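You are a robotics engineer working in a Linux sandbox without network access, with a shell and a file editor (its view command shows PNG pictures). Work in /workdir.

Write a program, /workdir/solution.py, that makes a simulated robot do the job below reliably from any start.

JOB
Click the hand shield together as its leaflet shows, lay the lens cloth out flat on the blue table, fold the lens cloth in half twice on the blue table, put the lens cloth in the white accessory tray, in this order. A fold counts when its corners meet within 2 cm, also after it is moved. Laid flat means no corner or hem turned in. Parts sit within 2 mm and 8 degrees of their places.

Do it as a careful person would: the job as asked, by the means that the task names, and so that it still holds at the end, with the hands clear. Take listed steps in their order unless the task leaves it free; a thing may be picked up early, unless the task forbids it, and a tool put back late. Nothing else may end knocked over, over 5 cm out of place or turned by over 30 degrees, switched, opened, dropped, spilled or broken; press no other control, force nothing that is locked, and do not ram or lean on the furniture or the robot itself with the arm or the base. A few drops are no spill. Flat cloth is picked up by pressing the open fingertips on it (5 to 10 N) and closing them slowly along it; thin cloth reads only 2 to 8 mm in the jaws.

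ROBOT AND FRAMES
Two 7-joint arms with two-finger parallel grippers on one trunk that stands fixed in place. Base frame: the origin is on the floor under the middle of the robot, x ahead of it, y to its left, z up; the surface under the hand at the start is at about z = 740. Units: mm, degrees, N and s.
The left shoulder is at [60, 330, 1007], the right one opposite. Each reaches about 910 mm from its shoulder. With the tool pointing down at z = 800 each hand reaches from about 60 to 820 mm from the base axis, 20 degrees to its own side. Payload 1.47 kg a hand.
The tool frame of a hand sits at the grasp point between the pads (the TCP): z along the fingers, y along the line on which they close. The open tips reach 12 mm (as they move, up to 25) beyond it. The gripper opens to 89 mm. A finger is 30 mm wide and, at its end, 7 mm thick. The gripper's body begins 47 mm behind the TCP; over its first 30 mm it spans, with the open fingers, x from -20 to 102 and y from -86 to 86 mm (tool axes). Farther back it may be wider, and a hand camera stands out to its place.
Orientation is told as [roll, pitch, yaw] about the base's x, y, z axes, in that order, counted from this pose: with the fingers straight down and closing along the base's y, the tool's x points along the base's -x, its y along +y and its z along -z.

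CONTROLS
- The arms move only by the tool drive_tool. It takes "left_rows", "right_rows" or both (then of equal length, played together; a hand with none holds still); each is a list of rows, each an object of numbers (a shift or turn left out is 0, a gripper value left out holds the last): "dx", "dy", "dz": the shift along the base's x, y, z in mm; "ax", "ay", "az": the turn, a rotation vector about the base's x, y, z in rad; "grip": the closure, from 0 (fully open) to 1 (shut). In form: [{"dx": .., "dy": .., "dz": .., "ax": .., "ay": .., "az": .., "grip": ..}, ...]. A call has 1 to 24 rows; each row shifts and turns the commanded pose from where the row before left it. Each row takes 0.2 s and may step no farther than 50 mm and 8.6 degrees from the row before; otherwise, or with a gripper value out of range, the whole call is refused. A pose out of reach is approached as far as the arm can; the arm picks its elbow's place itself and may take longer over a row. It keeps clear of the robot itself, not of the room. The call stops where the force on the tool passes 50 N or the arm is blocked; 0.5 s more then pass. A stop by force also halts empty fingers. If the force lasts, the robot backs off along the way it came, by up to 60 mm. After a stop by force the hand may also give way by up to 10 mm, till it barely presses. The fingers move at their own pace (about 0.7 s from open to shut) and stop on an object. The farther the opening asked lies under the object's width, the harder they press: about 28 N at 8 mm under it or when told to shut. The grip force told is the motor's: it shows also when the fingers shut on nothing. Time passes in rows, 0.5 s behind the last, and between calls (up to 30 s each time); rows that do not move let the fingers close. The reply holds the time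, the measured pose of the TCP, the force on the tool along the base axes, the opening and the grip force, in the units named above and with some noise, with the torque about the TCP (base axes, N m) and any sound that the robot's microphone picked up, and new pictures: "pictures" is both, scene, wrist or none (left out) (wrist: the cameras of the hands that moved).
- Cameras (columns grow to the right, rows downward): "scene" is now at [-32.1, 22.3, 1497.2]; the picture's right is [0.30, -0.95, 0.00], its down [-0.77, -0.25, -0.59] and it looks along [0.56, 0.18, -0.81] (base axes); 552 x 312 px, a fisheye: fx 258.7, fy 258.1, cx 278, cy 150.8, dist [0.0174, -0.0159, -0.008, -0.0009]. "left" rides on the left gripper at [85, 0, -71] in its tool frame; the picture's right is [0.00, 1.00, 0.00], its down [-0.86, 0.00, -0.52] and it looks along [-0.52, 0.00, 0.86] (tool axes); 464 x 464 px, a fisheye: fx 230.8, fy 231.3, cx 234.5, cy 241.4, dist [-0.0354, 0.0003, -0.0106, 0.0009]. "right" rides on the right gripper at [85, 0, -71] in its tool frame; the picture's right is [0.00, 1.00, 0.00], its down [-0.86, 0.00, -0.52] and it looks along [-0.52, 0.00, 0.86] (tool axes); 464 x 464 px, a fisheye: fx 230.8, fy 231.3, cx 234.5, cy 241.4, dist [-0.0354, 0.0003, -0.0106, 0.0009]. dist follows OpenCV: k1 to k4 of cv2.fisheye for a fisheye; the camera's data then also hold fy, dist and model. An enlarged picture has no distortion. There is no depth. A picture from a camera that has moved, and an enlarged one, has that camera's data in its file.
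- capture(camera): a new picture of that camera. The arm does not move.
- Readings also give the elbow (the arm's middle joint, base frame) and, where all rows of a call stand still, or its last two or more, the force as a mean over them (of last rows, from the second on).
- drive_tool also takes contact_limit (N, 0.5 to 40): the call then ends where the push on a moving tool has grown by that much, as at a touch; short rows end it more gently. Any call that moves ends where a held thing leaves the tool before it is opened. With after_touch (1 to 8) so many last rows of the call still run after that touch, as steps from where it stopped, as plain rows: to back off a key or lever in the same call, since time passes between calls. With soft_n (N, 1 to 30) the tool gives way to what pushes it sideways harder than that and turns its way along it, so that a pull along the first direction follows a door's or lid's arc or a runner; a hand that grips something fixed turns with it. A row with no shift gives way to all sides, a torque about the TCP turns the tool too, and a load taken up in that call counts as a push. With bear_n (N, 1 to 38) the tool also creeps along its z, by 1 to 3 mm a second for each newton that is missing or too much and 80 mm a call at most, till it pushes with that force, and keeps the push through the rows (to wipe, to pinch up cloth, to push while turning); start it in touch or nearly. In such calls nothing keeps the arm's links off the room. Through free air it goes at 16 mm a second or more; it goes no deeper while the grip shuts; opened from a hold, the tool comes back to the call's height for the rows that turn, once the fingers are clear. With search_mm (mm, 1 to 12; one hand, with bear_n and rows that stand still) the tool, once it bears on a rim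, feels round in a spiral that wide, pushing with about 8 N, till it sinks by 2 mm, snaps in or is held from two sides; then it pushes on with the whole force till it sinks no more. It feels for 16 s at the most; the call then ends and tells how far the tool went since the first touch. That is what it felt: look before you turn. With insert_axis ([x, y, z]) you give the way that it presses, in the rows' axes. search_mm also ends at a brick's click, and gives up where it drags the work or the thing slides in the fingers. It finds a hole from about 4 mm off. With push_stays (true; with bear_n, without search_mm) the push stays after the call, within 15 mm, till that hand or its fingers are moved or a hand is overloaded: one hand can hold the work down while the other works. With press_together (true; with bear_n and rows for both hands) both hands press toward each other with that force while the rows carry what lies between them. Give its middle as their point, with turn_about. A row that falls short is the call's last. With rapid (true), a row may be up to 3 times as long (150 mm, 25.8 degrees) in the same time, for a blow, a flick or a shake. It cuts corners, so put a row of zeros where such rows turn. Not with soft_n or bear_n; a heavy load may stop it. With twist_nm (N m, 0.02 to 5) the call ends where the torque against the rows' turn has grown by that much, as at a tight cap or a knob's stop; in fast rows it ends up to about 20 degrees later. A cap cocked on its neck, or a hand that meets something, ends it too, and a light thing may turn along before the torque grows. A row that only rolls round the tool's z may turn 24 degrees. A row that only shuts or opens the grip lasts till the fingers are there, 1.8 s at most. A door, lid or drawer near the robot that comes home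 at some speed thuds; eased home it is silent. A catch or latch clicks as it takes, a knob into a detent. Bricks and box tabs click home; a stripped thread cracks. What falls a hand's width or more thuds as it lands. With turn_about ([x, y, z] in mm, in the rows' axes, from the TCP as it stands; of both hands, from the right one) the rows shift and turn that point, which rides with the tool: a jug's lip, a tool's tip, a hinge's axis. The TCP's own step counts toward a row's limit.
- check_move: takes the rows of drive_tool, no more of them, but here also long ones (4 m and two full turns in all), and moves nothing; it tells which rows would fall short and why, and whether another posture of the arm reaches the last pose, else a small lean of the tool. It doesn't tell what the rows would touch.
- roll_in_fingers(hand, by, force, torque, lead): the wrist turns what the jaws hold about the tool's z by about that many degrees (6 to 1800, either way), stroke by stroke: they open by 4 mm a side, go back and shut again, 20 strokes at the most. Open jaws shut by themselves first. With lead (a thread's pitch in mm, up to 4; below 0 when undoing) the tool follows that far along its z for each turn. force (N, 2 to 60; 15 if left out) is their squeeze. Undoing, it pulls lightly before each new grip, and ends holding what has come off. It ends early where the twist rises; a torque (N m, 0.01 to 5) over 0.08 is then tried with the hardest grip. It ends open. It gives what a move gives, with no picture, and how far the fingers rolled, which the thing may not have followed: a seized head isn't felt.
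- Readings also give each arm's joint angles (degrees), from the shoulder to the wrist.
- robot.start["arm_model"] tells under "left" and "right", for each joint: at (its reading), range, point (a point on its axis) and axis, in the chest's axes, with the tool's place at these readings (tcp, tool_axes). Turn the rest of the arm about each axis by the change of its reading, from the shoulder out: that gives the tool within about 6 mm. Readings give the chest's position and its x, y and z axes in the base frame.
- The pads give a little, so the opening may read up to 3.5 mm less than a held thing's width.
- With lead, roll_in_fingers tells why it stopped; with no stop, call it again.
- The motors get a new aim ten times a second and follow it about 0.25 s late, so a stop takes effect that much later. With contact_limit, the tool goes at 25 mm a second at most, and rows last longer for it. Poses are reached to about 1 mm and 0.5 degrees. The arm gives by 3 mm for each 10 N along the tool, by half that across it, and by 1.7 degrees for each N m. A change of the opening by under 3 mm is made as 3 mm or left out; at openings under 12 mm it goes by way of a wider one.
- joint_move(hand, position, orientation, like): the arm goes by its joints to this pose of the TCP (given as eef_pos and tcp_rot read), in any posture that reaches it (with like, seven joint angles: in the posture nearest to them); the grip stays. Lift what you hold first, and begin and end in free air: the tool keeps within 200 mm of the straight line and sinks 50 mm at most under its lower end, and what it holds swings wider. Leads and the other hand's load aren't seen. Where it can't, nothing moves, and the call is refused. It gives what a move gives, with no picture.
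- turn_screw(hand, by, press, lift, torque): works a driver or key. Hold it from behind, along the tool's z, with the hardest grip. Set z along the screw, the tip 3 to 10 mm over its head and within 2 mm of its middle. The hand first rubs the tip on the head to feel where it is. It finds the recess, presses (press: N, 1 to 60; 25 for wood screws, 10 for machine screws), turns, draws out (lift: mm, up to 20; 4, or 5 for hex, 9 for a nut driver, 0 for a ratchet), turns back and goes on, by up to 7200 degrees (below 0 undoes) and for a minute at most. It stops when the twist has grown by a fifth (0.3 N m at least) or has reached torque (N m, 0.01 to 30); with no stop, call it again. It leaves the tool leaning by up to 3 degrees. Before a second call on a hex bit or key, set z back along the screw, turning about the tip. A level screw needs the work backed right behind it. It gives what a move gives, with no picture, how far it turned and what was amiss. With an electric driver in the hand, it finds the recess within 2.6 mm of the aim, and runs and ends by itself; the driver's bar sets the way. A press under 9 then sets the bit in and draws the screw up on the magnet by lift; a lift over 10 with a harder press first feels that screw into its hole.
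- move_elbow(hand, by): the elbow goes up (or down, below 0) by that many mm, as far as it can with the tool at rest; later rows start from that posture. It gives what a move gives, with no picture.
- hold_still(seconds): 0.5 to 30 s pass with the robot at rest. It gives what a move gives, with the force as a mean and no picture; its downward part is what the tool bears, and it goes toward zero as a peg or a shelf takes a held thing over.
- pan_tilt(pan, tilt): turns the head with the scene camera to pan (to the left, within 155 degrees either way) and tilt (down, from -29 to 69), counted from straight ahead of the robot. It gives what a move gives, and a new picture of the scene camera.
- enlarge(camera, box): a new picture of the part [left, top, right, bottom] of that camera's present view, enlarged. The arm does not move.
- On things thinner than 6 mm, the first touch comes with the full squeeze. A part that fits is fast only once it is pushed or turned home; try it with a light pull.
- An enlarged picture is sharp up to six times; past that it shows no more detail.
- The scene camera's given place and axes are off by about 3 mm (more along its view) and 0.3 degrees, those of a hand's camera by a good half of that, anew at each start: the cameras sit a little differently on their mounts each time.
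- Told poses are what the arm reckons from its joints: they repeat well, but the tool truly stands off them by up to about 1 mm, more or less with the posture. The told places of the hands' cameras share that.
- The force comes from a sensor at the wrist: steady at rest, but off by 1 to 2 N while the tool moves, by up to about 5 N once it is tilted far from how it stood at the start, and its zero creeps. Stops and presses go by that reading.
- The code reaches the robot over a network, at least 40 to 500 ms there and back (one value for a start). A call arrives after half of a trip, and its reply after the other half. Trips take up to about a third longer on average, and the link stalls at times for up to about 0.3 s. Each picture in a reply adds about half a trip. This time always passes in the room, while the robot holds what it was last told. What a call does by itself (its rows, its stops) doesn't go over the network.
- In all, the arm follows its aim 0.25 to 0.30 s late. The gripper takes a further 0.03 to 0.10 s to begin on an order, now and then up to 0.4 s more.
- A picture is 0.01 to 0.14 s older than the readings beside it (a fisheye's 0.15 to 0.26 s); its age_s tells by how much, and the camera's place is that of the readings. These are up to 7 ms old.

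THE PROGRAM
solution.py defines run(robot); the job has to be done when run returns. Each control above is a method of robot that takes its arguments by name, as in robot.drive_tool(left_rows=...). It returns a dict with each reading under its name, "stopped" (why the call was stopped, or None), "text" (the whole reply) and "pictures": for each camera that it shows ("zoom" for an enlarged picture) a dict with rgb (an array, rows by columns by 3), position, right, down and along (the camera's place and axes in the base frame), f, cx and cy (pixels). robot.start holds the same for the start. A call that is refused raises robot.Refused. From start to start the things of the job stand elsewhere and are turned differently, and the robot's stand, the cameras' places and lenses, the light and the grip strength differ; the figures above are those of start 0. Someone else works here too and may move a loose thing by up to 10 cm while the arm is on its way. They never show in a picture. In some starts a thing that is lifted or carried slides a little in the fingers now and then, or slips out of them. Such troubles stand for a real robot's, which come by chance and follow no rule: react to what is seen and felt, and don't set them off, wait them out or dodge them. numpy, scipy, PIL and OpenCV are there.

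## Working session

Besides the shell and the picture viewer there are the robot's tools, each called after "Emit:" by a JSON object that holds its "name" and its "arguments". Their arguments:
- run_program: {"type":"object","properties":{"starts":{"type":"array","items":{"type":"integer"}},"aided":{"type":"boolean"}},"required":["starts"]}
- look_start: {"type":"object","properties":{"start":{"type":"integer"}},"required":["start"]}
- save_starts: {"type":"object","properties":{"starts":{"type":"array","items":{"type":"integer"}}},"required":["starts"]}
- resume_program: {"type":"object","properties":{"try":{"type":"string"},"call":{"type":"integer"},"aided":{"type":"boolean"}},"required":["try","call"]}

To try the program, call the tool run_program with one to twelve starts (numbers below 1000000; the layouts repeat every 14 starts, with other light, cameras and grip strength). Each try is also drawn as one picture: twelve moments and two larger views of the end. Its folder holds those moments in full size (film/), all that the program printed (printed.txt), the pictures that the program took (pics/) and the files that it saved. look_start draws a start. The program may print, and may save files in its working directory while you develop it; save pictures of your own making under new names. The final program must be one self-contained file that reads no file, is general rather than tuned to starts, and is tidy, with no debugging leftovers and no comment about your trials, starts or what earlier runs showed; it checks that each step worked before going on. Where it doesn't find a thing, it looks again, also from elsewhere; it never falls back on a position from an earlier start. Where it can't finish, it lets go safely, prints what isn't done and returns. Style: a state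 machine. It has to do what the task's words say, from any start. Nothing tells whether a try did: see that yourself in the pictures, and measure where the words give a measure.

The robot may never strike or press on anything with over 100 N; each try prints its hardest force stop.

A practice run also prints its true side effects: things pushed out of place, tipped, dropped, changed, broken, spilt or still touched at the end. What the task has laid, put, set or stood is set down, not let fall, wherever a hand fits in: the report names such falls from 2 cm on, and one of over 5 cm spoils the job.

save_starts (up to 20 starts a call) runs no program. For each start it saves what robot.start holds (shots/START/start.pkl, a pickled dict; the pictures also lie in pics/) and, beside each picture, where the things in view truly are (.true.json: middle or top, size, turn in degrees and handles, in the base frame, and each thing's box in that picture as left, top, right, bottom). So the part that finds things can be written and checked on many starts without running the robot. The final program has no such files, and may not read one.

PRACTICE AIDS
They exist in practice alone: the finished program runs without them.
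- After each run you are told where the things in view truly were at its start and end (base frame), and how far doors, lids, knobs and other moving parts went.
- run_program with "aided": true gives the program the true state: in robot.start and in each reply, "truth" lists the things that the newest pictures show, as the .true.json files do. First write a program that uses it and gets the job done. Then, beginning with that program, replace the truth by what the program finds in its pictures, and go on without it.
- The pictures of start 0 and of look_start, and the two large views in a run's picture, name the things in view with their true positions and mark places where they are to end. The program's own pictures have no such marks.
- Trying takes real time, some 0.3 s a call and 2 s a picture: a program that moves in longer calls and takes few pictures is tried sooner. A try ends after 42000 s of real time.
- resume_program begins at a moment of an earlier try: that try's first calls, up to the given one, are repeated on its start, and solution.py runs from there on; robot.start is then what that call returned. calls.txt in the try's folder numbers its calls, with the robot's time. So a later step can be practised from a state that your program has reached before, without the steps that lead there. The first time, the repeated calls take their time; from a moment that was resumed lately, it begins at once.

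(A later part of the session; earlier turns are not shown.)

```bash
cd /workdir/dev; cat shape.py sh2.py cl3.py
```

```text
TABLE = 740.0
TIP = 25.0
CLOTH = 293.0
PINCH = 32.0
OPT = {}

def yellow(rgb):
    c = cv2.GaussianBlur(rgb, (3, 3), 0).astype(float)
    r, g, b = c[..., 0], c[..., 1], c[..., 2]
    return (g - b > 0.16 * g + 4) & (g > 0.7 * r) & (r > 0.95 * g) & ((g - b > 0.36 * g) | (r > 245))

def largest(mask):
    labels, count = ndimage.label(mask)
    return labels == 1 + np.argmax(ndimage.sum(mask, labels, range(1, count + 1))) if count else mask

class Shape:
    """The cloth's outline in a plan."""
    def __init__(self, plan, zone=True):
        self.plan = plan
        c = cv2.GaussianBlur(plan.rgb, (3, 3), 0).astype(float)
        sure = largest(ndimage.binary_opening(yellow(plan.rgb) & plan.seen & zone, iterations=2))
        pale = (c[..., 0] - c[..., 2] > 4) & (c[..., 1] > 0.7 * c[..., 0]) & plan.seen & zone
        self.mask = ndimage.binary_fill_holes(ndimage.binary_dilation(sure, iterations=int(6 / plan.step), mask=pale | sure))
        self.area = self.mask.sum() * plan.step ** 2
        if self.area < 200: raise Trouble("no cloth in view")
        self.outline = plan.place(max(cv2.findContours(self.mask.astype(np.uint8), cv2.RETR_EXTERNAL, cv2.CHAIN_APPROX_NONE)[0], key=len)[:, 0])
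        self.middle = np.array([plan.x[self.mask].mean(), plan.y[self.mask].mean()])

    def extreme(self, way, near=None, radius=1e9):
        o = self.outline
        if near is not None:
            d = np.linalg.norm(o - near, axis=1)
            o = o[d <= max(radius, d.min() + 10)]
        return o[np.argmax(o @ way)]

    def inward(self, tip, radius=45):
        m = self.mask & (np.hypot(self.plan.x - tip[0], self.plan.y - tip[1]) < radius)
        return unit([self.plan.x[m].mean() - tip[0], self.plan.y[m].mean() - tip[1]])

    def angle(self, tip, radius=45):
        m = self.mask & (np.hypot(self.plan.x - tip[0], self.plan.y - tip[1]) < radius)
        return 360 * m.sum() * self.plan.step ** 2 / (math.pi * radius ** 2)

    def foothold(self, target, opening, yaw, side=1, cover=0.92, allowed=True):
        """The place nearest to the target at which the low edges of both fingertips stand on the cloth."""
        plan = self.plan
        n = int((opening / 2 + 16) / plan.step); i, j = np.mgrid[-n:n + 1, -n:n + 1] * plan.step
        a, c = heading(yaw - 180) * side, heading(yaw + 90)
        u, v = i * a[0] + j * a[1], i * c[0] + j * c[1]
        ok = self.mask & allowed
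        for s in (-1, 1):
            k = ((u >= -2) & (u <= 6) & (s * v >= opening / 2 - 2) & (s * v <= opening / 2 + 7)).astype(np.float32)
            ok &= cv2.filter2D(self.mask.astype(np.float32), -1, k / k.sum(), borderType=cv2.BORDER_CONSTANT) >= cover
        d = np.where(ok, np.hypot(plan.x - target[0], plan.y - target[1]), 1e9)
        q = np.unravel_index(np.argmin(d), d.shape)
        return np.array([plan.x[q], plan.y[q]]) if ok.any() else None

    def corners(self):
        """Near right, near left, far left, far right."""
        slant = wrap(cv2.minAreaRect(self.outline.astype(np.float32))[2], 90)
        return [self.extreme(heading(slant + a)) for a in (-135, 135, 45, -45)]

    def bow(self, a, b):
        """How far the outline strays from the line between two of its points."""
        i, j = sorted(np.argmin(np.linalg.norm(self.outline - p, axis=1)) for p in (a, b))
        part = min(self.outline[i:j + 1], np.r_[self.outline[j:], self.outline[:i + 1]], key=len)
        way = unit(b - a)
        return float(np.abs((part - a) @ [way[1], -way[0]]).max())

def _rectangle(self):
    slant = wrap(cv2.minAreaRect(self.outline.astype(np.float32))[2], 90)
    for _ in range(3):
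        axes = np.array([heading(slant), heading(slant + 90)])
        local = (self.outline - self.middle) @ axes.T
        ends, turns, weights = np.zeros((2, 2)), [], []
        for k in range(2):
            for j, sign in enumerate((-1, 1)):
                along, across = local[:, 1 - k], local[:, k]
                part = (np.abs(along) < 0.7 * np.abs(along).max()) & (sign * across > 0.5 * (sign * across).max())
                ends[k, j] = np.median(across[part])
                turns.append(np.polyfit(along[part], across[part], 1)[0] * (2 * k - 1)); weights.append(part.sum() ** 2)
        slant += math.degrees(np.average(turns, weights=weights))
    return [self.middle + np.array([ends[0, i], ends[1, j]]) @ axes for i, j in ((0, 0), (0, 1), (1, 1), (1, 0))]
Shape.rectangle = _rectangle
def _gap(self, p):
    return max(0.0, -cv2.pointPolygonTest(self.outline.astype(np.float32), (float(p[0]), float(p[1])), True))
Shape.gap = _gap
def report(shape, tag):
    c = shape.rectangle()
    log(tag, 'area %.3f' % (shape.area / CLOTH ** 2), np.round(c).astype(int).tolist(), 'size', round(length(c[3] - c[0])), round(length(c[1] - c[0])), 'corner gaps', [round(shape.gap(p)) for p in c],
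        'side gaps', [round(max(shape.gap(c[i] + s * (c[i - 1] - c[i])) for s in np.linspace(.15, .85, 12))) for i in range(4)])
    return c

def azimuth(arm, p): return bearing(np.asarray(p[:2]) - arm.model.shoulder[:2])

def stance(tip, yaw, lean=0.0, toward=0.0):
    return np.r_[tip, yaw, lean * heading(toward)]

def wrist_distance(arm, tip, along):
    d = np.asarray(tip) - 272 * along - arm.model.shoulder
    return length(d - 76 * unit(d - along * (d @ along)))

def pose_at(arm, s):
    out, best = heading(azimuth(arm, s)), None
    for extra in range(70):
        lean = s[4:] + extra * out
        axes = tool(s[3], length(lean), bearing(lean))
        d = wrist_distance(arm, s[:3], axes[:, 2])
        if best is None or d < best[0] - 0.3: best = d, axes
        if d <= 622: break
    return s[:3] - TIP * best[1][:, 2], best[1]

def stance_of(arm, near=180.0):
    z = arm.aim_axes[:, 2]
    lean, toward = math.degrees(math.acos(min(1, -z[2]))), bearing(z)
    x = turn(at(heading(toward - 90), 0), -lean) @ arm.aim_axes[:, 0]
    return stance(arm.aim + TIP * z, near + wrap(bearing(x) + 180 - near), lean, toward)

def tip_of(arm): return arm.aim + TIP * arm.aim_axes[:, 2]

def path_rows(paths, speed=220.0, opening=None):
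    plan = {a: [] for a in paths}
    last = {a: stance_of(a, p[0][3]) for a, p in paths.items()}
    for k in range(len(next(iter(paths.values())))):
        steps = {a: p[k] - last[a] for a, p in paths.items()}
        n = max(max(math.ceil(length(d[:3]) / (0.2 * speed)), math.ceil(length(d[3:]) / 7.8), 1) for d in steps.values())
        for s in np.arange(1, n + 1) / n:
            poses = {a: pose_at(a, last[a] + s * d) for a, d in steps.items()}
            c = max(max(math.ceil(length(P - a.aim) / 49.5), math.ceil(length(rotvec(R @ a.aim_axes.T)) / 0.148), 1) for a, (P, R) in poses.items())
            for a, (P, R) in poses.items(): plan[a] += a.rows(P, R, opening, count=c)
        last = {a: p[k] for a, p in paths.items()}
    return plan

def follow(rig, paths, speed=220.0, opening=None, **options):
    return rig.drive(path_rows(paths, speed, opening), **options)

def shifted(s, dx=0.0, dy=0.0, dz=0.0):
    return s + [dx, dy, dz, 0, 0, 0]

def backed(s, by):
    return shifted(s, *(-by * tool(0, length(s[4:]), bearing(s[4:]))[:, 2]))

def go(arm, s, opening=None):
    P, R = pose_at(arm, s)
    if arm.passable(P, R): arm.move(P, R, opening)
    else:
        arm.travel(P + 20 * UP, R); arm.move(P, R, opening)

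def look_down(rig, arm, xy, h=350, half=215, tag='', yaw=180):
    az = azimuth(arm, xy)
    if arm.name == 'right': yaw = 180 + az
    for lean in (6, 12, 20, 28, 36):
        R = tool(yaw, lean, yaw - 180)
        P = at(xy, TABLE + h) - R @ CAMERA_IN_TOOL + at(heading(yaw - 180) * h * math.tan(math.radians(8 - lean)) * 0.7, 0)
        if wrist_distance(arm, P + TIP * R[:, 2], R[:, 2]) <= 622: break
    if length(P - arm.aim) > 1: arm.travel(P, R)
    return see(rig, arm, xy, half, tag)

def see(rig, arm, xy, half, tag=''):
    arm.drive([{}])
    pic = rig.close_up(arm, square(xy, half, TABLE)) if half < 80 else rig.capture(arm.name); t = ct(rig.seen, tag)
    OPT['n'] = OPT.get('n', 0) + 1
    keep('over_%02d_%s' % (OPT['n'], tag), (pic, t, xy, half))
    return Shape(Plan(pic, xy, half + 10, TABLE + 2, 1.0 if half > 100 else 0.5))

def peek(rig, tag, xy=None, h=150):
    pic = rig.capture('scene') if 'scene' not in rig.lenses else rig.lenses['scene']
    rig.lenses['scene'] = pic
    rig.enlarge('scene', box_round(pic, np.r_[square(xy, 180, TABLE), square(xy, 160, TABLE + h)])); ct(rig.seen, tag)

def footing(arm, contact, yaw, lean):
    """The stance in which the low edge of the fingertips stands on the contact."""
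    while lean < 48 and wrist_distance(arm, at(contact, TABLE + 8) + at(13 * heading(yaw - 180), 0), tool(yaw, lean, yaw - 180)[:, 2]) > 621: lean += 1
    return stance(at(contact, TABLE) + 14 * np.sign(lean) * tool(yaw, lean, yaw - 180)[:, 0], yaw, lean, yaw - 180)

def pinch(rig, stances, opening, force=7, lift=12):
    follow(rig, {a: [backed(s, 6) + [0, 0, 24, 0, 0, 0], backed(s, 6)] for a, s in stances.items()}, opening=opening)
    rig.drive({a: [{}, {}] for a in stances}, bear_n=force)
    rig.drive({a: [{'grip': 1.0}, {}] for a in stances}, bear_n=force)
    rig.drive({a: [{'grip': 1.0, 'dz': 3.0}] + [{'dz': lift / 2}] * 2 for a in stances})
    for a, s in stances.items():
        a.sync(); log('GRIP', a.name, np.round(s), opening, '->', a.opening, a.reading('grasp_force'))

def unpinch(rig, stances, opening):
    follow(rig, {a: [shifted(s, dz=3)] for a, s in stances.items()}, speed=80)
    rig.drive({a: [{}, {'grip': grip_for(opening)}, {}] for a in stances}, bear_n=3)
    rig.drive({a: a.rows(a.aim + 35 * UP) for a in stances})

def let_go(rig, arms, opening=26, back=70):
    rig.drive({a: a.rows(opening=opening) + [{}] + a.rows(a.aim - 30 * a.aim_axes[:, 2], speed=80) + a.rows(a.aim + (back - 30) * UP) for a in arms})

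def move_tray(rig, centre, yaw, to, to_yaw):
    L = rig.left
    g = lambda c, a: np.asarray(c[:2]) - 107.5 * heading(a)
    L.travel(at(g(centre, yaw), 880), tool(yaw + 90))
    L.drive(L.rows(at(g(centre, yaw), 778), opening=34) + L.rows(opening=0))
    L.drive(L.rows(at(g(to, to_yaw), 778), tool(to_yaw + 90), speed=120) + L.rows(opening=34) + L.rows(at(g(to, to_yaw), 860)))

def span(rig):
    return length(tip_of(rig.left) - tip_of(rig.right))

class Cloth:
    def __init__(self, rig, x0, y0):
        self.rig, self.o = rig, np.array([x0, y0])
        self.L, self.R = rig.left, rig.right
        self.az = azimuth(self.R, self.o + [60, 60])

    def p(self, x, y, z=None):
        return self.o + [x, y] if z is None else at(self.o + [x, y], TABLE + z)

    def survey(self, tag):
        return look_down(self.rig, self.L, self.p(170, 195), tag=tag)

    def holding(self):
        if min(self.L.opening, self.R.opening) < 0.5: raise Trouble('slipped')

    def follow(self, paths, speed=220.0, opening=None):
        r = follow(self.rig, paths, speed, opening)
        if r['stopped']: raise Trouble(r['stopped'])

    def park_right(self):
        s = stance_of(self.R, 220)
        if s[1] < self.o[1] - 200 and s[2] > TABLE + 200: return
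        self.follow({self.R: [shifted(s, dy=-25, dz=max(0, TABLE + 115 - s[2])), stance(self.p(10, -150, 150), s[3], 15, 90), stance(self.p(10, -230, 250), 225)]})

    def take(self, stances, opening):
        self.follow({a: [shifted(s, dz=110)] for a, s in stances.items()})
        for attempt in range(3):
            pinch(self.rig, stances, opening + 6 * attempt)
            stances = {a: s for a, s in stances.items() if a.opening < 1.2}
            if not stances: return
        raise Trouble('pinch')

    def clear_of_board(self, plan, yaw, opening):
        return (plan.y > self.o[1] + 12 + (opening / 2 + 8) * abs(heading(yaw + 90)[1])) & (plan.x > self.o[0] + 4 + (opening / 2 + 8) * abs(heading(yaw + 90)[0]))

    def take_corners(self, goals, tag, opening=40):
        """goals: arm -> (tip, inward, yaw, lean)"""
        rig = self.rig
        for attempt in range(3):
            self.follow({a: [shifted(footing(a, tip + 25 * inward, yaw, lean), dz=95)] for a, (tip, inward, yaw, lean) in goals.items()}, opening=opening)
            stances = {}
            for a, (tip, inward, yaw, lean) in goals.items():
                shape = see(rig, a, tip + 15 * inward, 60, tag + a.name[0])
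                tip = shape.extreme(-inward, tip, 40); inward = shape.inward(tip)
                g = shape.foothold(tip, opening, yaw, np.sign(lean), allowed=self.clear_of_board(shape.plan, yaw, opening))
                if g is None: raise Trouble('no foothold')
                log('corner', a.name, np.round(tip), 'angle', round(shape.angle(tip, 35)), 'inset', np.round(g - tip))
                stances[a] = footing(a, g, yaw, lean); goals[a] = tip, inward, yaw, lean
            pinch(rig, stances, opening)
            goals = {a: g for a, g in goals.items() if a.opening < 1.2}
            if not goals: return
            opening += 5
        raise Trouble('pinch')

    def kite(self, shape, way):
        rig, L, R = self.rig, self.L, self.R
        tip = shape.extreme(heading(way))
        for regrip in range(2):
            g = shape.foothold(tip, 42, 180, allowed=self.clear_of_board(shape.plan, 180, 42))
            if g is None: raise Trouble('no foothold')
            self.take({L: footing(L, g, 180, 8)}, 42)
            side = 135 if OPT['along'] == 0 else 95
            self.follow({L: [stance(q, 180) for q in (at(g, TABLE + 200), self.p(0, 90, 400), self.p(-70, 70, 380), self.p(-60, 70, 140), self.p(0, 70, 60), self.p(235, side, 60))]})
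            self.follow({R: [stance(self.p(-10, -100, 150), 180 + self.az, 35, self.az), stance(self.p(0, 15, 115), 180 + self.az, 35, self.az)]})
            for step in range(6):
                if L.opening < .5: raise Trouble('slipped')
                shape = see(rig, R, self.p(80, 95), 120, 'tail')
                tip = shape.outline[np.argmax(np.linalg.norm(shape.outline - tip_of(L)[:2], axis=1))]
                if shape.outline[:, 0].min() > self.o[0] + 14: break
                self.follow({L: [shifted(stance_of(L), 25, 38 if OPT['along'] == 0 else 14, 42)]}, speed=120)
            log('tail', tip, round(length(tip - tip_of(L)[:2])))
            if length(at(tip, TABLE) - tip_of(L)) > 215: break
            let_go(rig, [L], 45); self.park_right(); shape = self.survey('short'); tip = shape.extreme(heading(-170))
        else: raise Trouble('short kite')
        self.take_corners({R: (tip, shape.inward(tip), 180 + self.az if OPT['along'] == 0 else 270, 25)}, 'A')

    def pair(self, x, y, z, d, lean=35, left_lean=0):
        return stance(self.p(x, y, z), 180 + self.az, lean, self.az), stance(self.p(x, y + d, z), self.left_yaw, left_lean, -90)

    def both(self, pairs, speed=220.0):
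        self.follow({self.R: [p[0] for p in pairs], self.L: [p[1] for p in pairs]}, speed)

    def spread(self, taut):
        rig, L, R = self.rig, self.L, self.R
        d = np.clip(span(rig) - 5, 175, 260)
        self.left_yaw = 180
        self.both([(shifted(stance_of(R, 240), dz=50), shifted(stance_of(L), dz=50)), self.pair(20, 55, 290, d, 42), self.pair(-48, 55, 280, d, 45)])
        self.holding()
        if taut and d < 250:
            r = L.move(L.aim + [0, 255 - d, 0], speed=60, contact_limit=2.0)
            log('stretched', round(d), round(span(rig)), bool(r['stopped'])); d = span(rig) - (8 if r['stopped'] else 0)
        self.both([self.pair(-48, 50, 100, d, 42), self.pair(0, 45, 58, d, 30), self.pair(290, 40, 50, d, 25)], 170)
        self.holding()

    def second_corner(self, shape):
        L, R = self.L, self.R
        tip = shape.extreme(heading(-165)); inward = shape.inward(tip)
        log('D', tip, round(length(tip - tip_of(R)[:2])))
        if length(tip - tip_of(R)[:2]) < 195: raise Trouble('corner too near')
        self.take_corners({L: (tip, inward, 180 + np.clip(wrap(bearing(inward)), -60, 45), OPT['dlean'])}, 'D')

    def near_hem(self, shape):
        b, c = shape.extreme(heading(-135)), shape.extreme(heading(135))
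        log('hem', b, c, round(length(c - b)), 'bow', round(shape.bow(b, c)), 'angles', round(shape.angle(b, 30)), round(shape.angle(c, 30)), 'area', round(shape.area / CLOTH ** 2, 2))
        if shape.area < 0.55 * CLOTH ** 2 or shape.bow(b, c) > 30 or abs(wrap(bearing(c - b) - 90)) > 30: return None
        return b, c, 272 < length(c - b) < 315 and max(shape.angle(b, 30), shape.angle(c, 30)) < 115

    def drag(self, xy, by, opening=0, force=3):
        L = self.L
        self.follow({L: [stance(at(xy, TABLE + 45), 180), stance(at(xy, TABLE + 6 - (12 if opening else 0)), 180)]} if L.opening < opening + 5 and L.opening > opening - 5 else
                    {L: [stance(at(xy, TABLE + 70), 180), stance(at(xy, TABLE + 45), 180), stance(at(xy, TABLE + 6 - (12 if opening else 0)), 180)]}, opening=opening)
        L.drive([{}, {}] + L.rows(L.aim + at(by, 0), speed=90), bear_n=force)
        L.move(L.aim + 40 * UP)

    def lay_back(self, shape, b, c):
        rig, L, R = self.rig, self.L, self.R
        self.left_yaw = 135
        self.take_corners({R: (b, shape.inward(b), 180 + self.az, 20), L: (c, shape.inward(c), 135, OPT['dlean'])}, 'lay')
        d = span(rig) + 2
        self.both([(shifted(stance_of(R, 240), dz=30), shifted(stance_of(L), dz=30)), self.pair(150, 62, 220, d, 25), self.pair(235, 62, 300, d, 25), self.pair(265, 62, 285, d, 25)])
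        self.holding()
        self.both([self.pair(245, 62, 255, d, 25), self.pair(60, 62, 60, d, 30), self.pair(0, 62, 28, d, 33), self.pair(-48, 62, 14, d, 38)], 150)
        peek(rig, 'laid0', self.p(100, 180), 60)
        rig.drive({h: h.rows(opening=45) + [{}] + h.rows(h.aim + [-8, 0, 90]) for h in (L, R)})
        self.park_right()

    def slide_on(self, shape):
        c = shape.corners(); left, right = c[2], c[3]
        goal_r, goal_l = self.p(312, max(32, min(right[1] - self.o[1], 45))), None
        goal_l = goal_r + [0, min(length(left - right), 292)]
        dl, dr = goal_l - left, goal_r - right
        log('slide', dl, dr)
        if OPT['slide'] == 0:
            self.drag((left + right) / 2 - [25, 0], (dl + dr) / 2 - [8, 0], 88)
            shape = self.survey('slid'); c = shape.corners()
            for k, goal, inset in ((3, goal_r, [-22, 20]), (2, goal_l, [-22, -20])):
                if length(goal - c[k]) > 8: self.drag(c[k] + inset, goal - c[k])
        else:
            self.drag(left + [-22, -20], 0.4 * dl)
            self.drag(right + [-22, 20], 0.75 * dr)
            shape = self.survey('slid'); c = shape.corners()
            self.drag(c[2] + [-22, -20], goal_l - c[2])
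            self.drag(c[3] + [-22, 20], goal_r - c[3])

    def measure(self, shape, tag):
        c = shape.corners()
        sides = [length(c[i] - c[i - 1]) for i in range(4)]; bows = [shape.bow(c[i], c[i - 1]) for i in range(4)]; angles = [shape.angle(p, 30) for p in c]
        log(tag, 'area', round(shape.area / CLOTH ** 2, 3), 'corners', np.round(c).astype(int).tolist(), 'sides', np.round(sides), 'bows', np.round(bows), 'angles', np.round(angles))
        return c, sides, bows, angles

    def flat(self, shape):
        c, sides, bows, angles = self.measure(shape, 'flat?')
        return shape.area > 0.92 * CLOTH ** 2 and min(sides) > 272 and max(bows) < 16 and max(angles) < 112

    def fold_one(self, c):
        rig, L, R = self.rig, self.L, self.R
        a, b = (c[0] + c[3]) / 2, (c[1] + c[2]) / 2
        w = unit(b - a); yaw = bearing(w) + 180
        self.take({R: footing(R, a + 6 * w, yaw, 15), L: footing(L, b - 6 * w, yaw, -12)}, OPT['open1'])
        sr, sl = stance_of(R, 270), stance_of(L, 270)
        half = length(sl[:2] - sr[:2]) / 2 + 1
        start = 188 if self.o[1] > 250 else 205
        middle, goal = (sl[:2] + sr[:2]) / 2, self.p(34 + half, start)
        def both(centre, way, z, lean, right):
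            return stance(at(centre - half * heading(way), TABLE + z), way + 180, right, 90), stance(at(centre + half * heading(way), TABLE + z), way + 180, lean, 90)
        way = bearing(w)
        self.both([(shifted(sr, dz=150), shifted(sl, dz=150))] + [both(middle + s * (goal - middle), way * (1 - s), 165, 10 * s, 25 + 17 * s) for s in (.2, .4, .6, .8, 1)], 150)
        self.holding()
        self.both([both(goal, 0, 140, 10, 42), both(goal - [0, 25], 0, 118, 12, 40), both(goal - [0, 138], 0, 13, 22, 26)], 100)
        let_go(rig, (L, R))

    def fold_two(self, c):
        rig, L, R = self.rig, self.L, self.R
        a, b = (c[0] + c[3]) / 2, (c[1] + c[2]) / 2
        w = unit(b - a); yaw = bearing(w) + 180
        self.follow({L: [shifted(footing(L, b - 5 * w, yaw, -OPT['lean2']), dz=100)]})
        shape = see(rig, L, b, 45, 'E')
        o = shape.outline - b; o = o[(np.abs(o @ [w[1], -w[0]]) < 30) & (o @ w > -25)]
        log('E hem', np.round(np.percentile(o @ w, [5, 50, 95]), 1)); b = b + w * np.median(o @ w)
        edge = footing(L, b - OPT['inset'] * w, yaw, -OPT['lean2'])
        for attempt in range(3):
            pinch(rig, {L: edge}, OPT['open2'])
            keep('lift%d' % OPT['n'], (rig.enlarge('left', [150, 190, 320, 360]), b, w)); ct(rig.seen, 'E lifted'); OPT['n'] += 1
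            if L.opening > 2.6: break
            if L.opening > 1.2: unpinch(rig, {L: shifted(edge, *(-10 * w))}, OPT['open2'] + 6)
        else: raise Trouble('one layer only')
        self.take({R: footing(R, a + 6 * w, yaw, 33)}, OPT['open2'])
        sr, sl = stance_of(R, 270), stance_of(L, 270)
        side = np.array([w[1], -w[0]])
        def both(along, z):
            return [np.r_[at(s[:2] + along * side, TABLE + z), s[3:]] for s in (sr, sl)]
        self.both([both(0, 165), both(50, 160)], 130)
        self.holding(); peek(rig, 'hang2', a + 70 * w)
        self.both([both(50, 140), both(25, 118), both(-90, 16)], 100)
        rig.drive({h: h.rows(opening=26) + [{}] + h.rows(h.aim - at(40 * side, 0), speed=80) + h.rows(h.aim + 70 * UP) for h in (L, R)})

    def carry(self, c, goal, slant):
        rig, L = self.rig, self.L
        if OPT['carry'] < 2:
            w = unit(c[2] - c[0]); contact, lean, opening, hang, half = c[0] + 34 * w, (-12, -28)[OPT['carry']], 40, 188, 102 - 20
            way = heading(slant + 135)
        else:
            m = (c[0] + c[1]) / 2; w = unit((c[2] + c[3]) / 2 - m); contact, lean, opening, hang, half = m + 6 * w, 15, 40, 150, 72 - 20
            way = heading(slant + 90)
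        self.take({L: footing(L, contact, bearing(w) + 180, lean)}, opening)
        floor = TABLE + 4; yaw = bearing(way) + 180; s = stance_of(L, 200); start = goal + (hang + 12 - half) * way * (1 if OPT['carry'] < 2 else 0.72)
        self.follow({L: [stance(at(contact + 60 * w, TABLE + hang + 50), s[3], -25, s[3] - 180), stance(at(start, TABLE + hang + 55), yaw, -25, yaw - 180)]}, speed=130)
        peek(rig, 'carried', goal, 220)
        self.follow({L: [stance(at(start, floor + hang), yaw, -25, yaw - 180), stance(at(goal - half * way, floor + 16), yaw, min(lean, -8) if lean < 0 else lean, yaw - 180)]}, speed=100)
        unpinch(rig, {L: shifted(footing(L, goal - (half + 14 * np.sign(lean)) * way, yaw, lean), dz=5)}, opening + 6)
        L.move(L.aim + 60 * UP)
```

```bash
cd /workdir/dev; cat e9.py e16.py f2.py dbg.py mk.sh fake.py clear.py; cat top_asm.py
```

```text
def flatten(C):
    rig, L, R = C.rig, C.L, C.R
    C.park_right(); shape = C.survey('heap'); kites = 0; dragged = False
    for attempt in range(9):
        if rig.last['t'] > OPT['until']: return None
        try:
            hem = C.near_hem(shape)
            if hem and hem[2]:
                C.lay_back(shape, *hem[:2]); C.slide_on(C.survey('hung'))
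                shape = C.survey('flat'); dragged = False
                if C.flat(shape): return shape
                continue
            if hem and not dragged and 190 < length(hem[1] - hem[0]) < 285:
                way = unit(hem[1] - hem[0]); dragged = True
                C.drag(hem[1] + 30 * shape.inward(hem[1]), way * min(C.o[1] + 385 - hem[1][1], 2 * (292 - length(hem[1] - hem[0])) + 25))
                shape = C.survey('dragged'); continue
            dragged = False; kites += 1
            C.kite(shape, (180, -90)[kites % 2]); C.spread(False)
            let_go(rig, [L], 45); C.second_corner(C.survey('spread1')); C.spread(True)
        except Trouble as e:
            log('TROUBLE', e)
        let_go(rig, [L, R], 45); C.park_right(); shape = C.survey('spread2')

def run(robot):
    rig = Rig(robot); k = which(robot); L, R = rig.left, rig.right
    OPT.update(along=k % 2, slide=k // 2 % 2, dlean=(12, -12)[k // 4 % 2], carry=k % 3, open1=44, open2=44, inset=(5, 8)[k // 3 % 2], lean2=18, until=330)
    log(OPT)
    rig.capture('scene'); T = rig.seen
    B = truth(T, 'short kitting board')['centre']; x0, y0 = B[0] - 200, B[1] + 192.5
    t = truth(T, 'white accessory tray') or truth(robot.start, 'white accessory tray'); home = np.array((t.get('top') or t['centre'])[:2]); slant = wrap(t['yaw'], 90)
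    C = Cloth(rig, x0, y0); C.park_right()
    move_tray(rig, home, slant, [home[0], y0 + 512], 0)
    shape = flatten(C)
    if not shape: return
    C.fold_one(shape.corners()); C.park_right()
    C.fold_two(C.measure(C.survey('fold1'), 'fold1?')[0]); C.park_right()
    c = C.measure(C.survey('fold2'), 'fold2?')[0]
    t = truth(rig.seen, 'white accessory tray')
    move_tray(rig, np.array((t.get('top') or t['centre'])[:2]), wrap(t['yaw'], 90), home, slant)
    C.carry(c, home, slant)
    look_down(rig, L, home, 260, 130, 'tray')

def reach_of(opening): return np.interp(opening, [0, 28, 51, 63, 75, 88], [24.7, 25.2, 22.9, 20.6, 17.6, 12.6])

def pinch(rig, stances, opening, force=7, lift=12):
    gap = TIP - reach_of(opening)
    follow(rig, {a: [shifted(backed(s, -gap), dz=28), shifted(backed(s, -gap), dz=4)] for a, s in stances.items()}, opening=opening)
    try: rig.drive({a: [{}, {}, {}] for a in stances}, bear_n=force, insert_axis=[0, 0, -1])
    except rig.robot.Refused as e:
        log('REFUSED', e)
        for a in stances: a.move(a.aim - 10 * UP, speed=15, contact_limit=2)
        rig.drive({a: [{'dz': -1.2}] for a in stances})
    rig.drive({a: [{'grip': 1.0}, {}] for a in stances})
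    rig.drive({a: [{'dz': lift / 2}] * 2 for a in stances})
    for a, s in stances.items():
        a.sync(); log('GRIP', a.name, np.round(s), opening, '->', a.opening, a.reading('grasp_force'), np.round(tip_of(a) - s[:3], 1))

def fold_one(self, c):
    rig, L, R = self.rig, self.L, self.R
    back = unit(c[0] - c[3])
    a, b = (c[0] + c[3]) / 2 + OPT['bias'][0] * back, (c[1] + c[2]) / 2 + OPT['bias'][1] * back
    w = unit(b - a); yaw = bearing(w) + 180
    st = {R: footing(R, a + 12 * w, yaw, 15), L: footing(L, b - 8 * w, yaw, -12)}
    self.follow({h: [shifted(s, dz=110)] for h, s in st.items()}); pinch(rig, st, 42, 8)
    sr, sl = stance_of(R, 270), stance_of(L, 270)
    d = length(sl[:2] - sr[:2]) + 2
    def both(u, v, way, z, lean, right, up=0):
        return stance(self.p(u, v, z + up), way + 180, right, 90), stance(at(self.p(u, v) + d * heading(way), TABLE + z), way + 180, lean, 90)
    way = bearing(w); first = sr[:2] - self.o
    self.both([(shifted(sr, dz=150), shifted(sl, dz=150))] + [both(*(first + s * ([10, 197] - first)), way + s * (10 - way), 165, 10 * s, 25 + 17 * s) for s in (.2, .4, .6, .8, 1)], 150)
    self.holding(); peek(rig, 'hang1', self.p(150, 200))
    self.both([both(10, 197, 10, 132, 10, 42), both(18, 137, 8, 106, 10, 36), both(27, 58, 5, 28, 10, 22), both(29, 24, 4, 13, 10, 16, 5)], 100)
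    let_go(rig, (L, R))

def hem_at(self, p, w, sign, tag):
    side = np.array([w[1], -w[0]])
    o = see(self.rig, self.L, p, 30, tag).outline - p; o = o[(np.abs(o @ side) < 20) & (sign * o @ w > -20)]
    log('hem', np.round(np.percentile(o @ w, [5, 50, 95]), 1))
    return p + w * np.median(o @ w)

def fold_two(self, c):
    rig, L, R = self.rig, self.L, self.R
    a, b = (c[0] + c[3]) / 2, (c[1] + c[2]) / 2
    w = unit(b - a); yaw = bearing(w) + 180; side = np.array([w[1], -w[0]]); opening = OPT['open2']
    self.follow({L: [shifted(footing(L, a + 15 * w, yaw, -12), dz=110)]}, opening=opening); a = hem_at(self, a, w, -1, 'O')
    self.follow({L: [shifted(footing(L, b - 5 * w, yaw, -OPT['lean2']), dz=50)]}); b = hem_at(self, b, w, 1, 'E')
    k = np.array(ct(rig.seen)['own_corners'])[:, :2]; p = (k[0] + k[3] - k[1] - k[2]) @ w / 2
    drag = max(0, 7 - p); log('protrudes', p, 'drag', drag)
    a = a + w * max(8 + drag / 2, self.o[1] + 20 + drag - a[1])
    sr = footing(R, a, yaw, 33); log('O', a - self.o, sr)
    self.follow({R: [shifted(sr, dz=110), shifted(sr, dz=4)]}, opening=opening)
    if drag > 1:
        R.drive([{}, {}, {}], bear_n=3, insert_axis=[0, 0, -1])
        R.drive(R.rows(R.aim - at(drag * w, 0), speed=20), bear_n=3, insert_axis=[0, 0, -1])
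        b = hem_at(self, b, w, 1, 'E2')
    sl = footing(L, b - OPT['inset'] * w, yaw, -OPT['lean2'])
    self.follow({L: [shifted(sl, dz=4)]}); see(rig, L, b, 40, 'E3')
    rig.drive({h: [{}, {}, {}] for h in (L, R)}, bear_n=8, insert_axis=[0, 0, -1])
    rig.drive({h: [{'grip': 1.0}, {}] for h in (L, R)})
    rig.drive({h: [{'dz': 6.0}] * 2 for h in (L, R)}); L.sync(); R.sync(); log('GRIP', L.opening, R.opening)
    keep('lift', (rig.enlarge('left', [150, 190, 320, 360]), rig.capture('right'))); ct(rig.seen, 'E lifted')
    sr, sl = stance_of(R, 270), stance_of(L, 270)
    d, rise, lean = length(sl[:2] - sr[:2]) + 1, sr[2] - sl[2], length(sr[4:])
    def both(p, way, z):
        return stance(at(p, TABLE + z + rise), way + 180, lean, way), stance(at(p + d * heading(way), TABLE + z), way + 180, -OPT['lean2'], way)
    way, end = 78, self.p(174, 48); along = heading(way - 90)
    self.both([both(sr[:2], bearing(w), 140), both(end - 70 * along, 85, 165), both(end - 160 * along, way, 160)], 130)
    self.holding(); peek(rig, 'hang2', self.p(20, 150)); rig.capture('left'); rig.capture('right')
    self.both([both(end - 160 * along, way, 130), both(end - 115 * along, way, 104), both(end - 32 * along, way, 26), both(end, way, 13)], 100); peek(rig, 'laid2', self.p(100, 130))
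    let_go(rig, (L, R))

def carry(self, c, goal, slant):
    rig, L = self.rig, self.L
    w = unit(c[1] - c[3]); contact, lean, opening, hang, half = c[3] + 34 * w, 12, 40, 188, 102 - 20
    way = heading(slant + 135); yaw = bearing(way)
    self.take({L: footing(L, contact, bearing(w), lean)}, opening)
    floor = TABLE + 4; s = stance_of(L, 120); start = goal + (hang + 12 - half) * way
    self.follow({L: [stance(at(contact + 60 * w, TABLE + hang + 50), s[3], 25, s[3] - 180), stance(at(start, TABLE + hang + 55), yaw, 25, yaw - 180)]}, speed=130)
    peek(rig, 'carried', goal, 220)
    self.follow({L: [stance(at(start, floor + hang), yaw, 25, yaw - 180), stance(at(goal - half * way, floor + 16), yaw, lean, yaw - 180)]}, speed=100)
    unpinch(rig, {L: shifted(footing(L, goal - (half - 14) * way, yaw, lean), dz=5)}, opening + 6)
    L.move(L.aim + 60 * UP)

def run(robot):
    rig = Rig(robot)
    L, R = rig.left, rig.right
    OPT.update(open2=46, inset=4, lean2=14, bias=(3, 7))
    C = Cloth(rig, 320, 322.5); home, slant = np.array([500.0, 763.0]), 4.0
    fold_one(C, report(C.survey('flat'), 'flat')); C.park_right()
    c = report(C.survey('fold1'), 'fold1')
    fold_two(C, c); C.park_right()
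    c = report(C.survey('fold2'), 'fold2'); see(rig, L, c[1], 40, 'open2')
    t = truth(rig.seen, 'white accessory tray') or truth(rig.robot.capture(camera='scene'), 'white accessory tray')
    move_tray(rig, np.array((t.get('top') or t['centre'])[:2]), wrap(t['yaw'], 90), home, slant)
    carry(C, c, home, slant)
    look_down(rig, L, home, 260, 130, 'tray')
def reach_of(opening): return np.interp(opening, [0, 28, 51, 63, 75, 88], [24.7, 25.2, 22.9, 20.6, 17.6, 12.6])

def pinch(rig, stances, opening, force=7, lift=12):
    gap = TIP - reach_of(opening)
    follow(rig, {a: [shifted(backed(s, -gap), dz=28), shifted(backed(s, -gap), dz=4)] for a, s in stances.items()}, opening=opening)
    rig.drive({a: [{}, {}, {}] for a in stances}, bear_n=force, insert_axis=[0, 0, -1])
    rig.drive({a: [{'grip': 1.0}, {}] for a in stances})
    rig.drive({a: [{'dz': lift / 2}] * 2 for a in stances})
    for a, s in stances.items():
        a.sync(); log('GRIP', a.name, np.round(s), opening, '->', a.opening, a.reading('grasp_force'), np.round(tip_of(a) - s[:3], 1))

def sweep(rig, paths, speed=200.0, opening=None, **options):
    plan = {a: [] for a in paths}
    for k in range(len(next(iter(paths.values())))):
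        legs = {a: (tip_of(a), a.aim_axes, p[k][0] - tip_of(a), rotvec(p[k][1] @ a.aim_axes.T)) for a, p in paths.items()}
        n = max(max(math.ceil(length(d) / (0.2 * speed)), math.ceil(length(w) / 0.145), 1) for _, _, d, w in legs.values())
        for s in np.arange(1, n + 1) / n:
            for a, (p, r, d, w) in legs.items():
                r = Rotation.from_rotvec(s * w).as_matrix() @ r
                plan[a] += a.rows(p + s * d - TIP * r[:, 2], r, opening, count=1)
    return rig.drive(plan, **options)

def sideways(yaw, pitch=0.0):
    """Fingers level toward a bearing, closing up and down, the camera on the robot's side."""
    z = at(heading(yaw), 0); x = at(heading(yaw + 90 * np.sign(yaw)), 0)
    r = np.column_stack([x, np.cross(z, x), z])
    return turn(at(heading(yaw + 90), 0), pitch) @ r

def fold_one(self, c):
    rig, L, R = self.rig, self.L, self.R
    a, b = (c[0] + c[3]) / 2, (c[1] + c[2]) / 2
    w = unit(b - a); yaw = bearing(w) + 180
    st = {R: footing(R, a + 8 * w, yaw, 15), L: footing(L, b - 8 * w, yaw, -12)}
    self.follow({h: [shifted(s, dz=110)] for h, s in st.items()}); pinch(rig, st, 42, 8)
    sr, sl = stance_of(R, 270), stance_of(L, 270)
    d = length(sl[:2] - sr[:2]) - 1
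    def both(u, v, way, z, lean, right, up=0):
        return stance(self.p(u, v, z + up), way + 180, right, 90), stance(at(self.p(u, v) + d * heading(way), TABLE + z), way + 180, lean, 90)
    way = bearing(w); first = sr[:2] - self.o; V = OPT['start']
    self.both([(shifted(sr, dz=150), shifted(sl, dz=150))] + [both(*(first + s * ([0, V] - first)), way + s * (5 - way), 165, 10 * s, 25 + 27 * s) for s in (.2, .4, .6, .8, 1)], 150)
    self.holding(); peek(rig, 'hang1', self.p(150, 200))
    self.both([both(0, V, 5, 135, 10, 52), both(-3, V - 55, 5, 108, 10, 42), both(-6, V - 140, 5, 30, 10, 26), both(-7, V - 185, 5, 13, 10, 16, 2)], 100)
    let_go(rig, (L, R))

def fold_two(self, c):
    rig, L, R = self.rig, self.L, self.R
    w = unit(c[2] + c[3] - c[0] - c[1]); across = np.array([-w[1], w[0]]); x0 = self.o[0]
    grips, tips = {}, {}
    for h, corner, yaw, inward in ((L, c[1], -OPT['yawL'], -1), (R, c[0], OPT['yawR'], 1)):
        grips[h] = sideways(yaw)
        u = -5 - 15 * abs(heading(yaw)[1])
        tips[h] = np.array([x0 + u, corner[1] + inward * OPT['depth'], TABLE + 1])
    pitched = {L: sideways(-OPT['yawL'], OPT['pitchL']), R: sideways(OPT['yawR'], OPT['pitchR'])}
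    log('tips', {h.name: np.round(t - at(self.o, TABLE)) for h, t in tips.items()})
    back = lambda h, by: tips[h] - by * grips[h][:, 2]
    sweep(rig, {h: [(back(h, 90) + 170 * UP, sideways(y, 40))] for h, y in ((L, -OPT['yawL']), (R, OPT['yawR']))}, opening=64)
    sweep(rig, {h: [(back(h, 90) + 60 * UP, pitched[h]), (back(h, 60), pitched[h])] for h in (L, R)})
    keep('side', (rig.capture('left'), rig.capture('right'))); ct(rig.seen, 'side')
    r = sweep(rig, {h: [(back(h, 0), pitched[h])] for h in (L, R)}, contact_limit=6)
    rig.drive({h: [{'grip': 1.0}, {}] for h in (L, R)}); log('GRIP', L.opening, R.opening)
    keep('held', (rig.capture('left'), rig.capture('right'))); ct(rig.seen, 'held')
    half = CLOTH / 2
    def pose(h, s, z, angle):
        far = c[2] if h is L else c[3]
        inset = (tips[h][:2] - far) @ w + CLOTH
        return at(tips[h][:2] + (s(inset)) * w, TABLE + z), turn(UP, OPT['swing'] * (h is R) * -angle / 120) @ turn(at(across, 0), angle) @ grips[h]
    def at_part(f, z, angle, short=0): return {h: pose(h, lambda i: f * (CLOTH - 2 * i) - short, z + (OPT['up'] * f if h is R else 0), angle) for h in (L, R)}
    way = [at_part(.04, 35, 25), at_part(.25, 80, 65), at_part(.5, 105, 90), at_part(.75, 70, 105)]
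    sweep(rig, {h: [p[h] for p in way] for h in (L, R)}, 120); peek(rig, 'over', self.p(150, 100))
    way = [at_part(1, 24, OPT['angle'], 14)]
    sweep(rig, {h: [p[h] for p in way] for h in (L, R)}, 80); peek(rig, 'down', self.p(150, 100))
    keep('down', (rig.capture('left'), rig.capture('right')))
    rig.drive({h: h.rows(opening=18) + [{}] + h.rows(h.aim - 45 * h.aim_axes[:, 2] + at(12 * w, 0), speed=80) + h.rows(h.aim + 90 * UP) for h in (L, R)})
    sweep(rig, {R: [(self.p(10, -150, 170), tool(270, 40, 90))], L: [(self.p(170, 220, 220), tool(120, 15, -90))]})

OPT.update(start=222, yawL=50, yawR=65, pitchL=8, pitchR=18, depth=22, swing=18, up=14, angle=115)
# ---- development only
import os, pickle
def log(*a):
    with open('log.txt', 'a') as f: print(*a, file=f)
def keep(name, obj):
    pickle.dump(obj, open(name + '.pkl', 'wb'))
def truth(o, name):
    for t in o.get('truth') or []:
        if t['name'] == name: return t
_note = Rig.note
def _n(self, r):
    _note(self, r)
    s = 't%.1f' % r.get('t', -1)
    for a in self.arms:
        k = np.r_[a.position * 8, a.opening, a.axes.ravel() * 50, a.force]
        if np.abs(getattr(a, '_k', 1e9) - k).max() > 1.5:
            a._k = k
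            s += f" {a.name[0]} {a.reading('eef_pos')} {a.reading('tcp_rot')} F{a.reading('wrist_force')} T{a.reading('torque')} w{a.opening}/{a.reading('grasp_force')} J{[int(j) for j in a.reading('joint angles')]}".replace(', ', ',')
    known = ('t:', 'left_', 'right_', 'chest', 'head', 'pictures', 'left joints', 'right joints', 'stops so')
    extra = [l for l in r.get('text', '').split('\n') if not l.startswith(known)]
    log(s, str(r.get('stopped') or '')[:70], ' | '.join(l[:200] for l in extra if l != r.get('stopped')))
    return r
Rig.note = _n
SEEN = {'n': 0, 'truth': None}
def _cap(self, camera):
    r = self.robot.capture(camera=camera); SEEN['truth'] = r.get('truth'); return r['pictures'][camera]
def _enl(self, camera, box):
    r = self.robot.enlarge(camera=camera, box=box); SEEN['truth'] = r.get('truth'); return r['pictures']['zoom']
Rig.capture, Rig.enlarge = _cap, _enl
_look = Arm.look
def _l(self, points=None):
    import inspect
    pic = _look(self, points); SEEN['n'] += 1
    names = [f.function for f in inspect.stack()[1:3]]; tag = '%03d_%s' % (SEEN['n'], names[1] if names[0] in ('look_down', 'see') else names[0])
    keep('p_' + tag, (pic, self.position, self.axes, self.opening, SEEN['truth']))
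    log('  pic', tag, *[f"{t['name'].split()[1]}{t['centre']}y{t['yaw']}t{t['tilt']}".replace('.0', '').replace(', ', ',') for t in SEEN['truth'] or [] if any(k in t['name'] for k in ('glass', 'shield'))] if LOG_PARTS else [])
    return pic
Arm.look = _l
LOG_PARTS = True
_fit = Model.fit
def _f(self, pic, pose, free=(0, 1, 5), reaches=(8, 4, 2, 1.5), front=np.inf):
    import inspect
    p, s = _fit(self, pic, pose, free, reaches, front)
    if inspect.stack()[1].function != 'locate':
        d = pose.inverse() @ p; log('    fit', self.name, np.round(p.origin, 1), 'yaw %.1f' % p.yaw, 'moved', np.round(d.origin, 2), np.round(np.degrees(rotvec(d.axes)), 1), 'share %.2f' % s)
    return p, s
Model.fit = _f
_loc = Model.locate
def _lc(self, pic, *guess):
    p, s = _loc(self, pic, *guess); log('    locate', self.name, np.round(p(self.size * UP / 2), 1), 'yaw %.1f tilt %.1f share %.2f' % (p.yaw, p.tilt, s)); return p, s
Model.locate = _lc
#!/bin/bash
cd /workdir/dev; cat core.py vis.py dbg.py "$@" > ../solution.py; python3 -m py_compile ../solution.py; date
import sys, pickle; sys.path.insert(0,'/workdir'); sys.path.insert(0,'/workdir/dev')
import numpy as np, solution as S, clear
from core import *
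S.log = lambda *a: None; S.peek = lambda *a, **k: None; S.Rig.note = S._note
class Fake:
    """Kinematic stand-in: reports reach, joint margins and clearance between the arms."""
    class Refused(Exception): pass
    def __init__(self, k, grip=4.2):
        self.start = pickle.load(open(f'/workdir/shots/{k}/start.pkl', 'rb')); self.s = dict(self.start); self.grip = grip
        self.m = {h: Kinematics(self.start['arm_model'][h], np.array(self.start['chest position']), self.start['chest axes']) for h in ('left', 'right')}
        self.J = {h: np.radians(self.start[h + '_joint angles']) for h in self.m}; self.pose = {h: self.m[h].forward(self.J[h])[:2] for h in self.m}; self.t = 0; self.quiet = False
    def reply(self):
        for h in self.m:
            self.s[h + '_eef_pos'] = list(self.pose[h][0]); self.s[h + '_tcp_rot'] = angles_of(self.pose[h][1]); self.s[h + '_joint angles'] = list(np.degrees(self.J[h]))
        return dict(self.s, stopped=None, text='')
    def joint_move(self, hand, position, orientation, like=None):
        R = Rotation.from_euler('xyz', orientation, degrees=True).as_matrix() @ DOWN
        self.pose[hand] = np.array(position), R; self.J[hand] = self.m[hand].posture(*self.pose[hand]); self.t += 3
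        print('  joint_move', hand, np.round(position)); return self.reply()
    def drive_tool(self, left_rows=None, right_rows=None, **o):
        rows = {h: r for h, r in (('left', left_rows), ('right', right_rows)) if r}; worst = {h: 999 for h in rows}; g = (999,); low = {h: 999 for h in rows}
        for i in range(len(next(iter(rows.values())))):
            self.t += .2
            for h, r in rows.items():
                r = r[i]; d = np.array([r.get(k, 0) for k in ('dx', 'dy', 'dz', 'ax', 'ay', 'az')], float)
                assert length(d[:3]) <= 50 and length(d[3:]) <= .1501, d
                P, R = self.pose[h]; self.pose[h] = P + d[:3], Rotation.from_rotvec(d[3:]).as_matrix() @ R
                if 'grip' in r: self.s[h + '_grip_width'] = max(self.grip, 88.8 * (1 - r['grip']))
                seed = self.J[h].copy(); seed[2] *= .7; j = self.m[h].solve(*self.pose[h], seed)
                if j is None: worst[h] = -999
                else: self.J[h] = j; worst[h] = min(worst[h], self.m[h].margin(j))
            g = min(g, clear.gap(self.m['left'], self.J['left'], self.m['right'], self.J['right']) + (str(np.round(self.pose['right'][0] - self.o).astype(int)),))
        if 'bear_n' in o:
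            for h in rows:
                P, R = self.pose[h]; self.pose[h] = P - UP * (P[2] + 25 * R[2, 2] - 13 * abs(R[2, 0]) - 740), R
        self.t += .7
        if not self.quiet and 'bear_n' not in o: print('  t%.0f' % self.t, ' '.join('%s %s lean %d margin %d J%s' % (h[0], np.round(self.pose[h][0] + 25 * self.pose[h][1][:, 2] - self.o).astype(int), np.degrees(np.arccos(min(1, -self.pose[h][1][2, 2]))), worst[h], np.degrees(self.J[h])[[2, 4, 5, 6]].astype(int)) for h in rows), 'gap', g)
        return self.reply()
ZONES = {0: (320, 322.5), 1: (370, 172.5), 7: (370, 122.5)}
def make(k):
    f = Fake(k); f.o = np.r_[ZONES[k], 740]; rig = S.Rig(f); rig.note(f.reply()); rig.left.sync(); rig.right.sync()
    return f, rig, S.Cloth(rig, *ZONES[k])
import sys, pickle, re, glob
sys.path.insert(0,'/workdir/dev')
from core import *
def spheres(model, joints):
    p, r, pts, ax = model.forward(np.array(joints))
    out = []
    def cap(a, b, rad, name):
        for s in np.linspace(0, 1, max(2, int(length(b - a) / 25) + 1)): out.append((*(a + s * (b - a)), rad, name))
    cap(pts[1], pts[2], 58, 0); cap(pts[2], pts[3], 60, 1)
    cap(pts[3] - 40 * ax[3], pts[3] + 40 * ax[3], 55, 1)
    u = ax[4] * np.sign((pts[4] - pts[3]) @ ax[4]); k = pts[4] - 342.5 * u
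    cap(pts[3], k + 60 * u, 55, 2); cap(k + 60 * u, pts[4], 48, 2)
    cap(pts[4] - 30 * ax[5], pts[4] + 30 * ax[5], 48, 3)
    z = r[:, 2]
    cap(pts[6] - 110 * z, pts[6] + 60 * z, 45, 4)
    for x in (0, 40, 82):
        for y in ((-66, -33, 0, 33, 66) if x == 0 else (-15, 15)):
            out.append((*(p + r @ [x, y, -67]), 20, 5)); out.append((*(p + r @ [x, y, -90]), 20, 5))
    cap(p - 40 * z, p + 10 * z, 16, 6)
    return np.array(out)
def gap(ml, jl, mr, jr):
    a, b = spheres(ml, jl), spheres(mr, jr)
    d = np.linalg.norm(a[:, None, :3] - b[None, :, :3], axis=2) - a[:, None, 3] - b[None, :, 3]
    i, j = np.unravel_index(np.argmin(d), d.shape)
    return round(d[i, j]), int(a[i, 4]), int(b[j, 4])
class Rb: pass
def rig_for(k, cls=Rig):
    r = Rb(); r.start = pickle.load(open(f'/workdir/shots/{k}/start.pkl', 'rb')); return cls(r)
if __name__ == '__main__':
    for d in sys.argv[1:]:
        k = int(d.split('start')[1]); rig = rig_for(k % 14); J = {'l': rig.left.joints, 'r': rig.right.joints}; lo = []
        for line in open(f'/workdir/runs/{d}/log.txt'):
            m = re.findall(r' ([lr]) \[.*?J\[([-0-9,]*)\]', line)
            for h, j in m: J[h] = np.radians([int(v) for v in j.split(',')])
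            if m:
                g = gap(rig.left.model, J['l'], rig.right.model, J['r'])
                flag = 'BLOCK' if 'blocked' in line else 'FORCE' if 'passed its limit' in line else 'SHORT' if 'reach' in line or 'robot itself' in line else ''
                if g[0] < 25 or flag: lo.append((line.split()[0], g, flag))
        print(d, lo[:8])
State = Enum("State", "PREPARE SURVEY FIND_PART STAND_GRIP_UP PICK_PART LINE_UP SEAT_PART CHECK_PART CLEAR_HANDS DONE GIVE_UP")


class Job:
    def __init__(self, robot):
        self.rig, self.shield, self.troubles, self.tries = Rig(robot), None, 0, 0

    def run(self):
        state = State.PREPARE
        while state not in (State.DONE, State.GIVE_UP):
            try:
                log('==', state.name)
                state = getattr(self, state.name.lower())()
            except (Trouble, self.rig.robot.Refused) as trouble:
                print(state.name, trouble); log('!!', trouble)
                state = self.recover(state)
        print(state.name, self.rig.last['t'])

    def prepare(self):
        for arm in self.rig.arms:
            calibrate(arm); log('lens', arm.name, np.round(arm.eye - CAMERA_IN_TOOL, 2))
        self.shield = Shield(self.rig)
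        self.shield.helper.park()
        return State.SURVEY

    def survey(self):
        if self.troubles >= 9:
            return State.GIVE_UP
        self.shield.survey()
        self.shield.check()
        return self.next_part()

    def next_part(self):
        return State.FIND_PART if self.shield.todo else State.DONE

    def find_part(self):
        self.shield.find()
        return State.STAND_GRIP_UP if self.shield.part.model is GRIP and self.shield.found.tilt > 45 else State.PICK_PART

    def stand_grip_up(self):
        self.shield.stand_up()
        return State.SURVEY

    def pick_part(self):
        self.tries = 0
        return State.SEAT_PART if self.shield.pick() else State.LINE_UP

    def line_up(self):
        tries, self.tries = self.tries, 3
        if not self.shield.size_up():
            raise Trouble("the part has slid in the fingers")
        self.shield.line_up()
        self.tries = tries + 1
        self.shield.enter()
        return State.SEAT_PART

    def seat_part(self):
        self.shield.seat()
        return State.CHECK_PART

    def check_part(self):
        if not self.shield.check():
            raise Trouble("the part does not sit in its place")
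        return self.next_part()

    def clear_hands(self):
        shield = self.shield
        for arm in (shield.arm, shield.helper):
            if arm.loaded and not self.rig.snapped and not (arm is shield.arm and shield.helper.loaded):
                shield.put_back(arm)
            elif arm.position[2] < 1000:
                shield.let_go(arm)
            if arm is shield.helper or shield.helper.loaded:
                arm.park()
        return State.SURVEY

    def recover(self, state):
        self.troubles += 1
        if self.troubles > 14:
            return State.GIVE_UP
        again = state in (State.LINE_UP, State.SEAT_PART) and self.shield.holding and not self.rig.snapped
        return State.LINE_UP if again and self.tries < 3 else State.CLEAR_HANDS


def run(robot):
    Job(robot).run()
```

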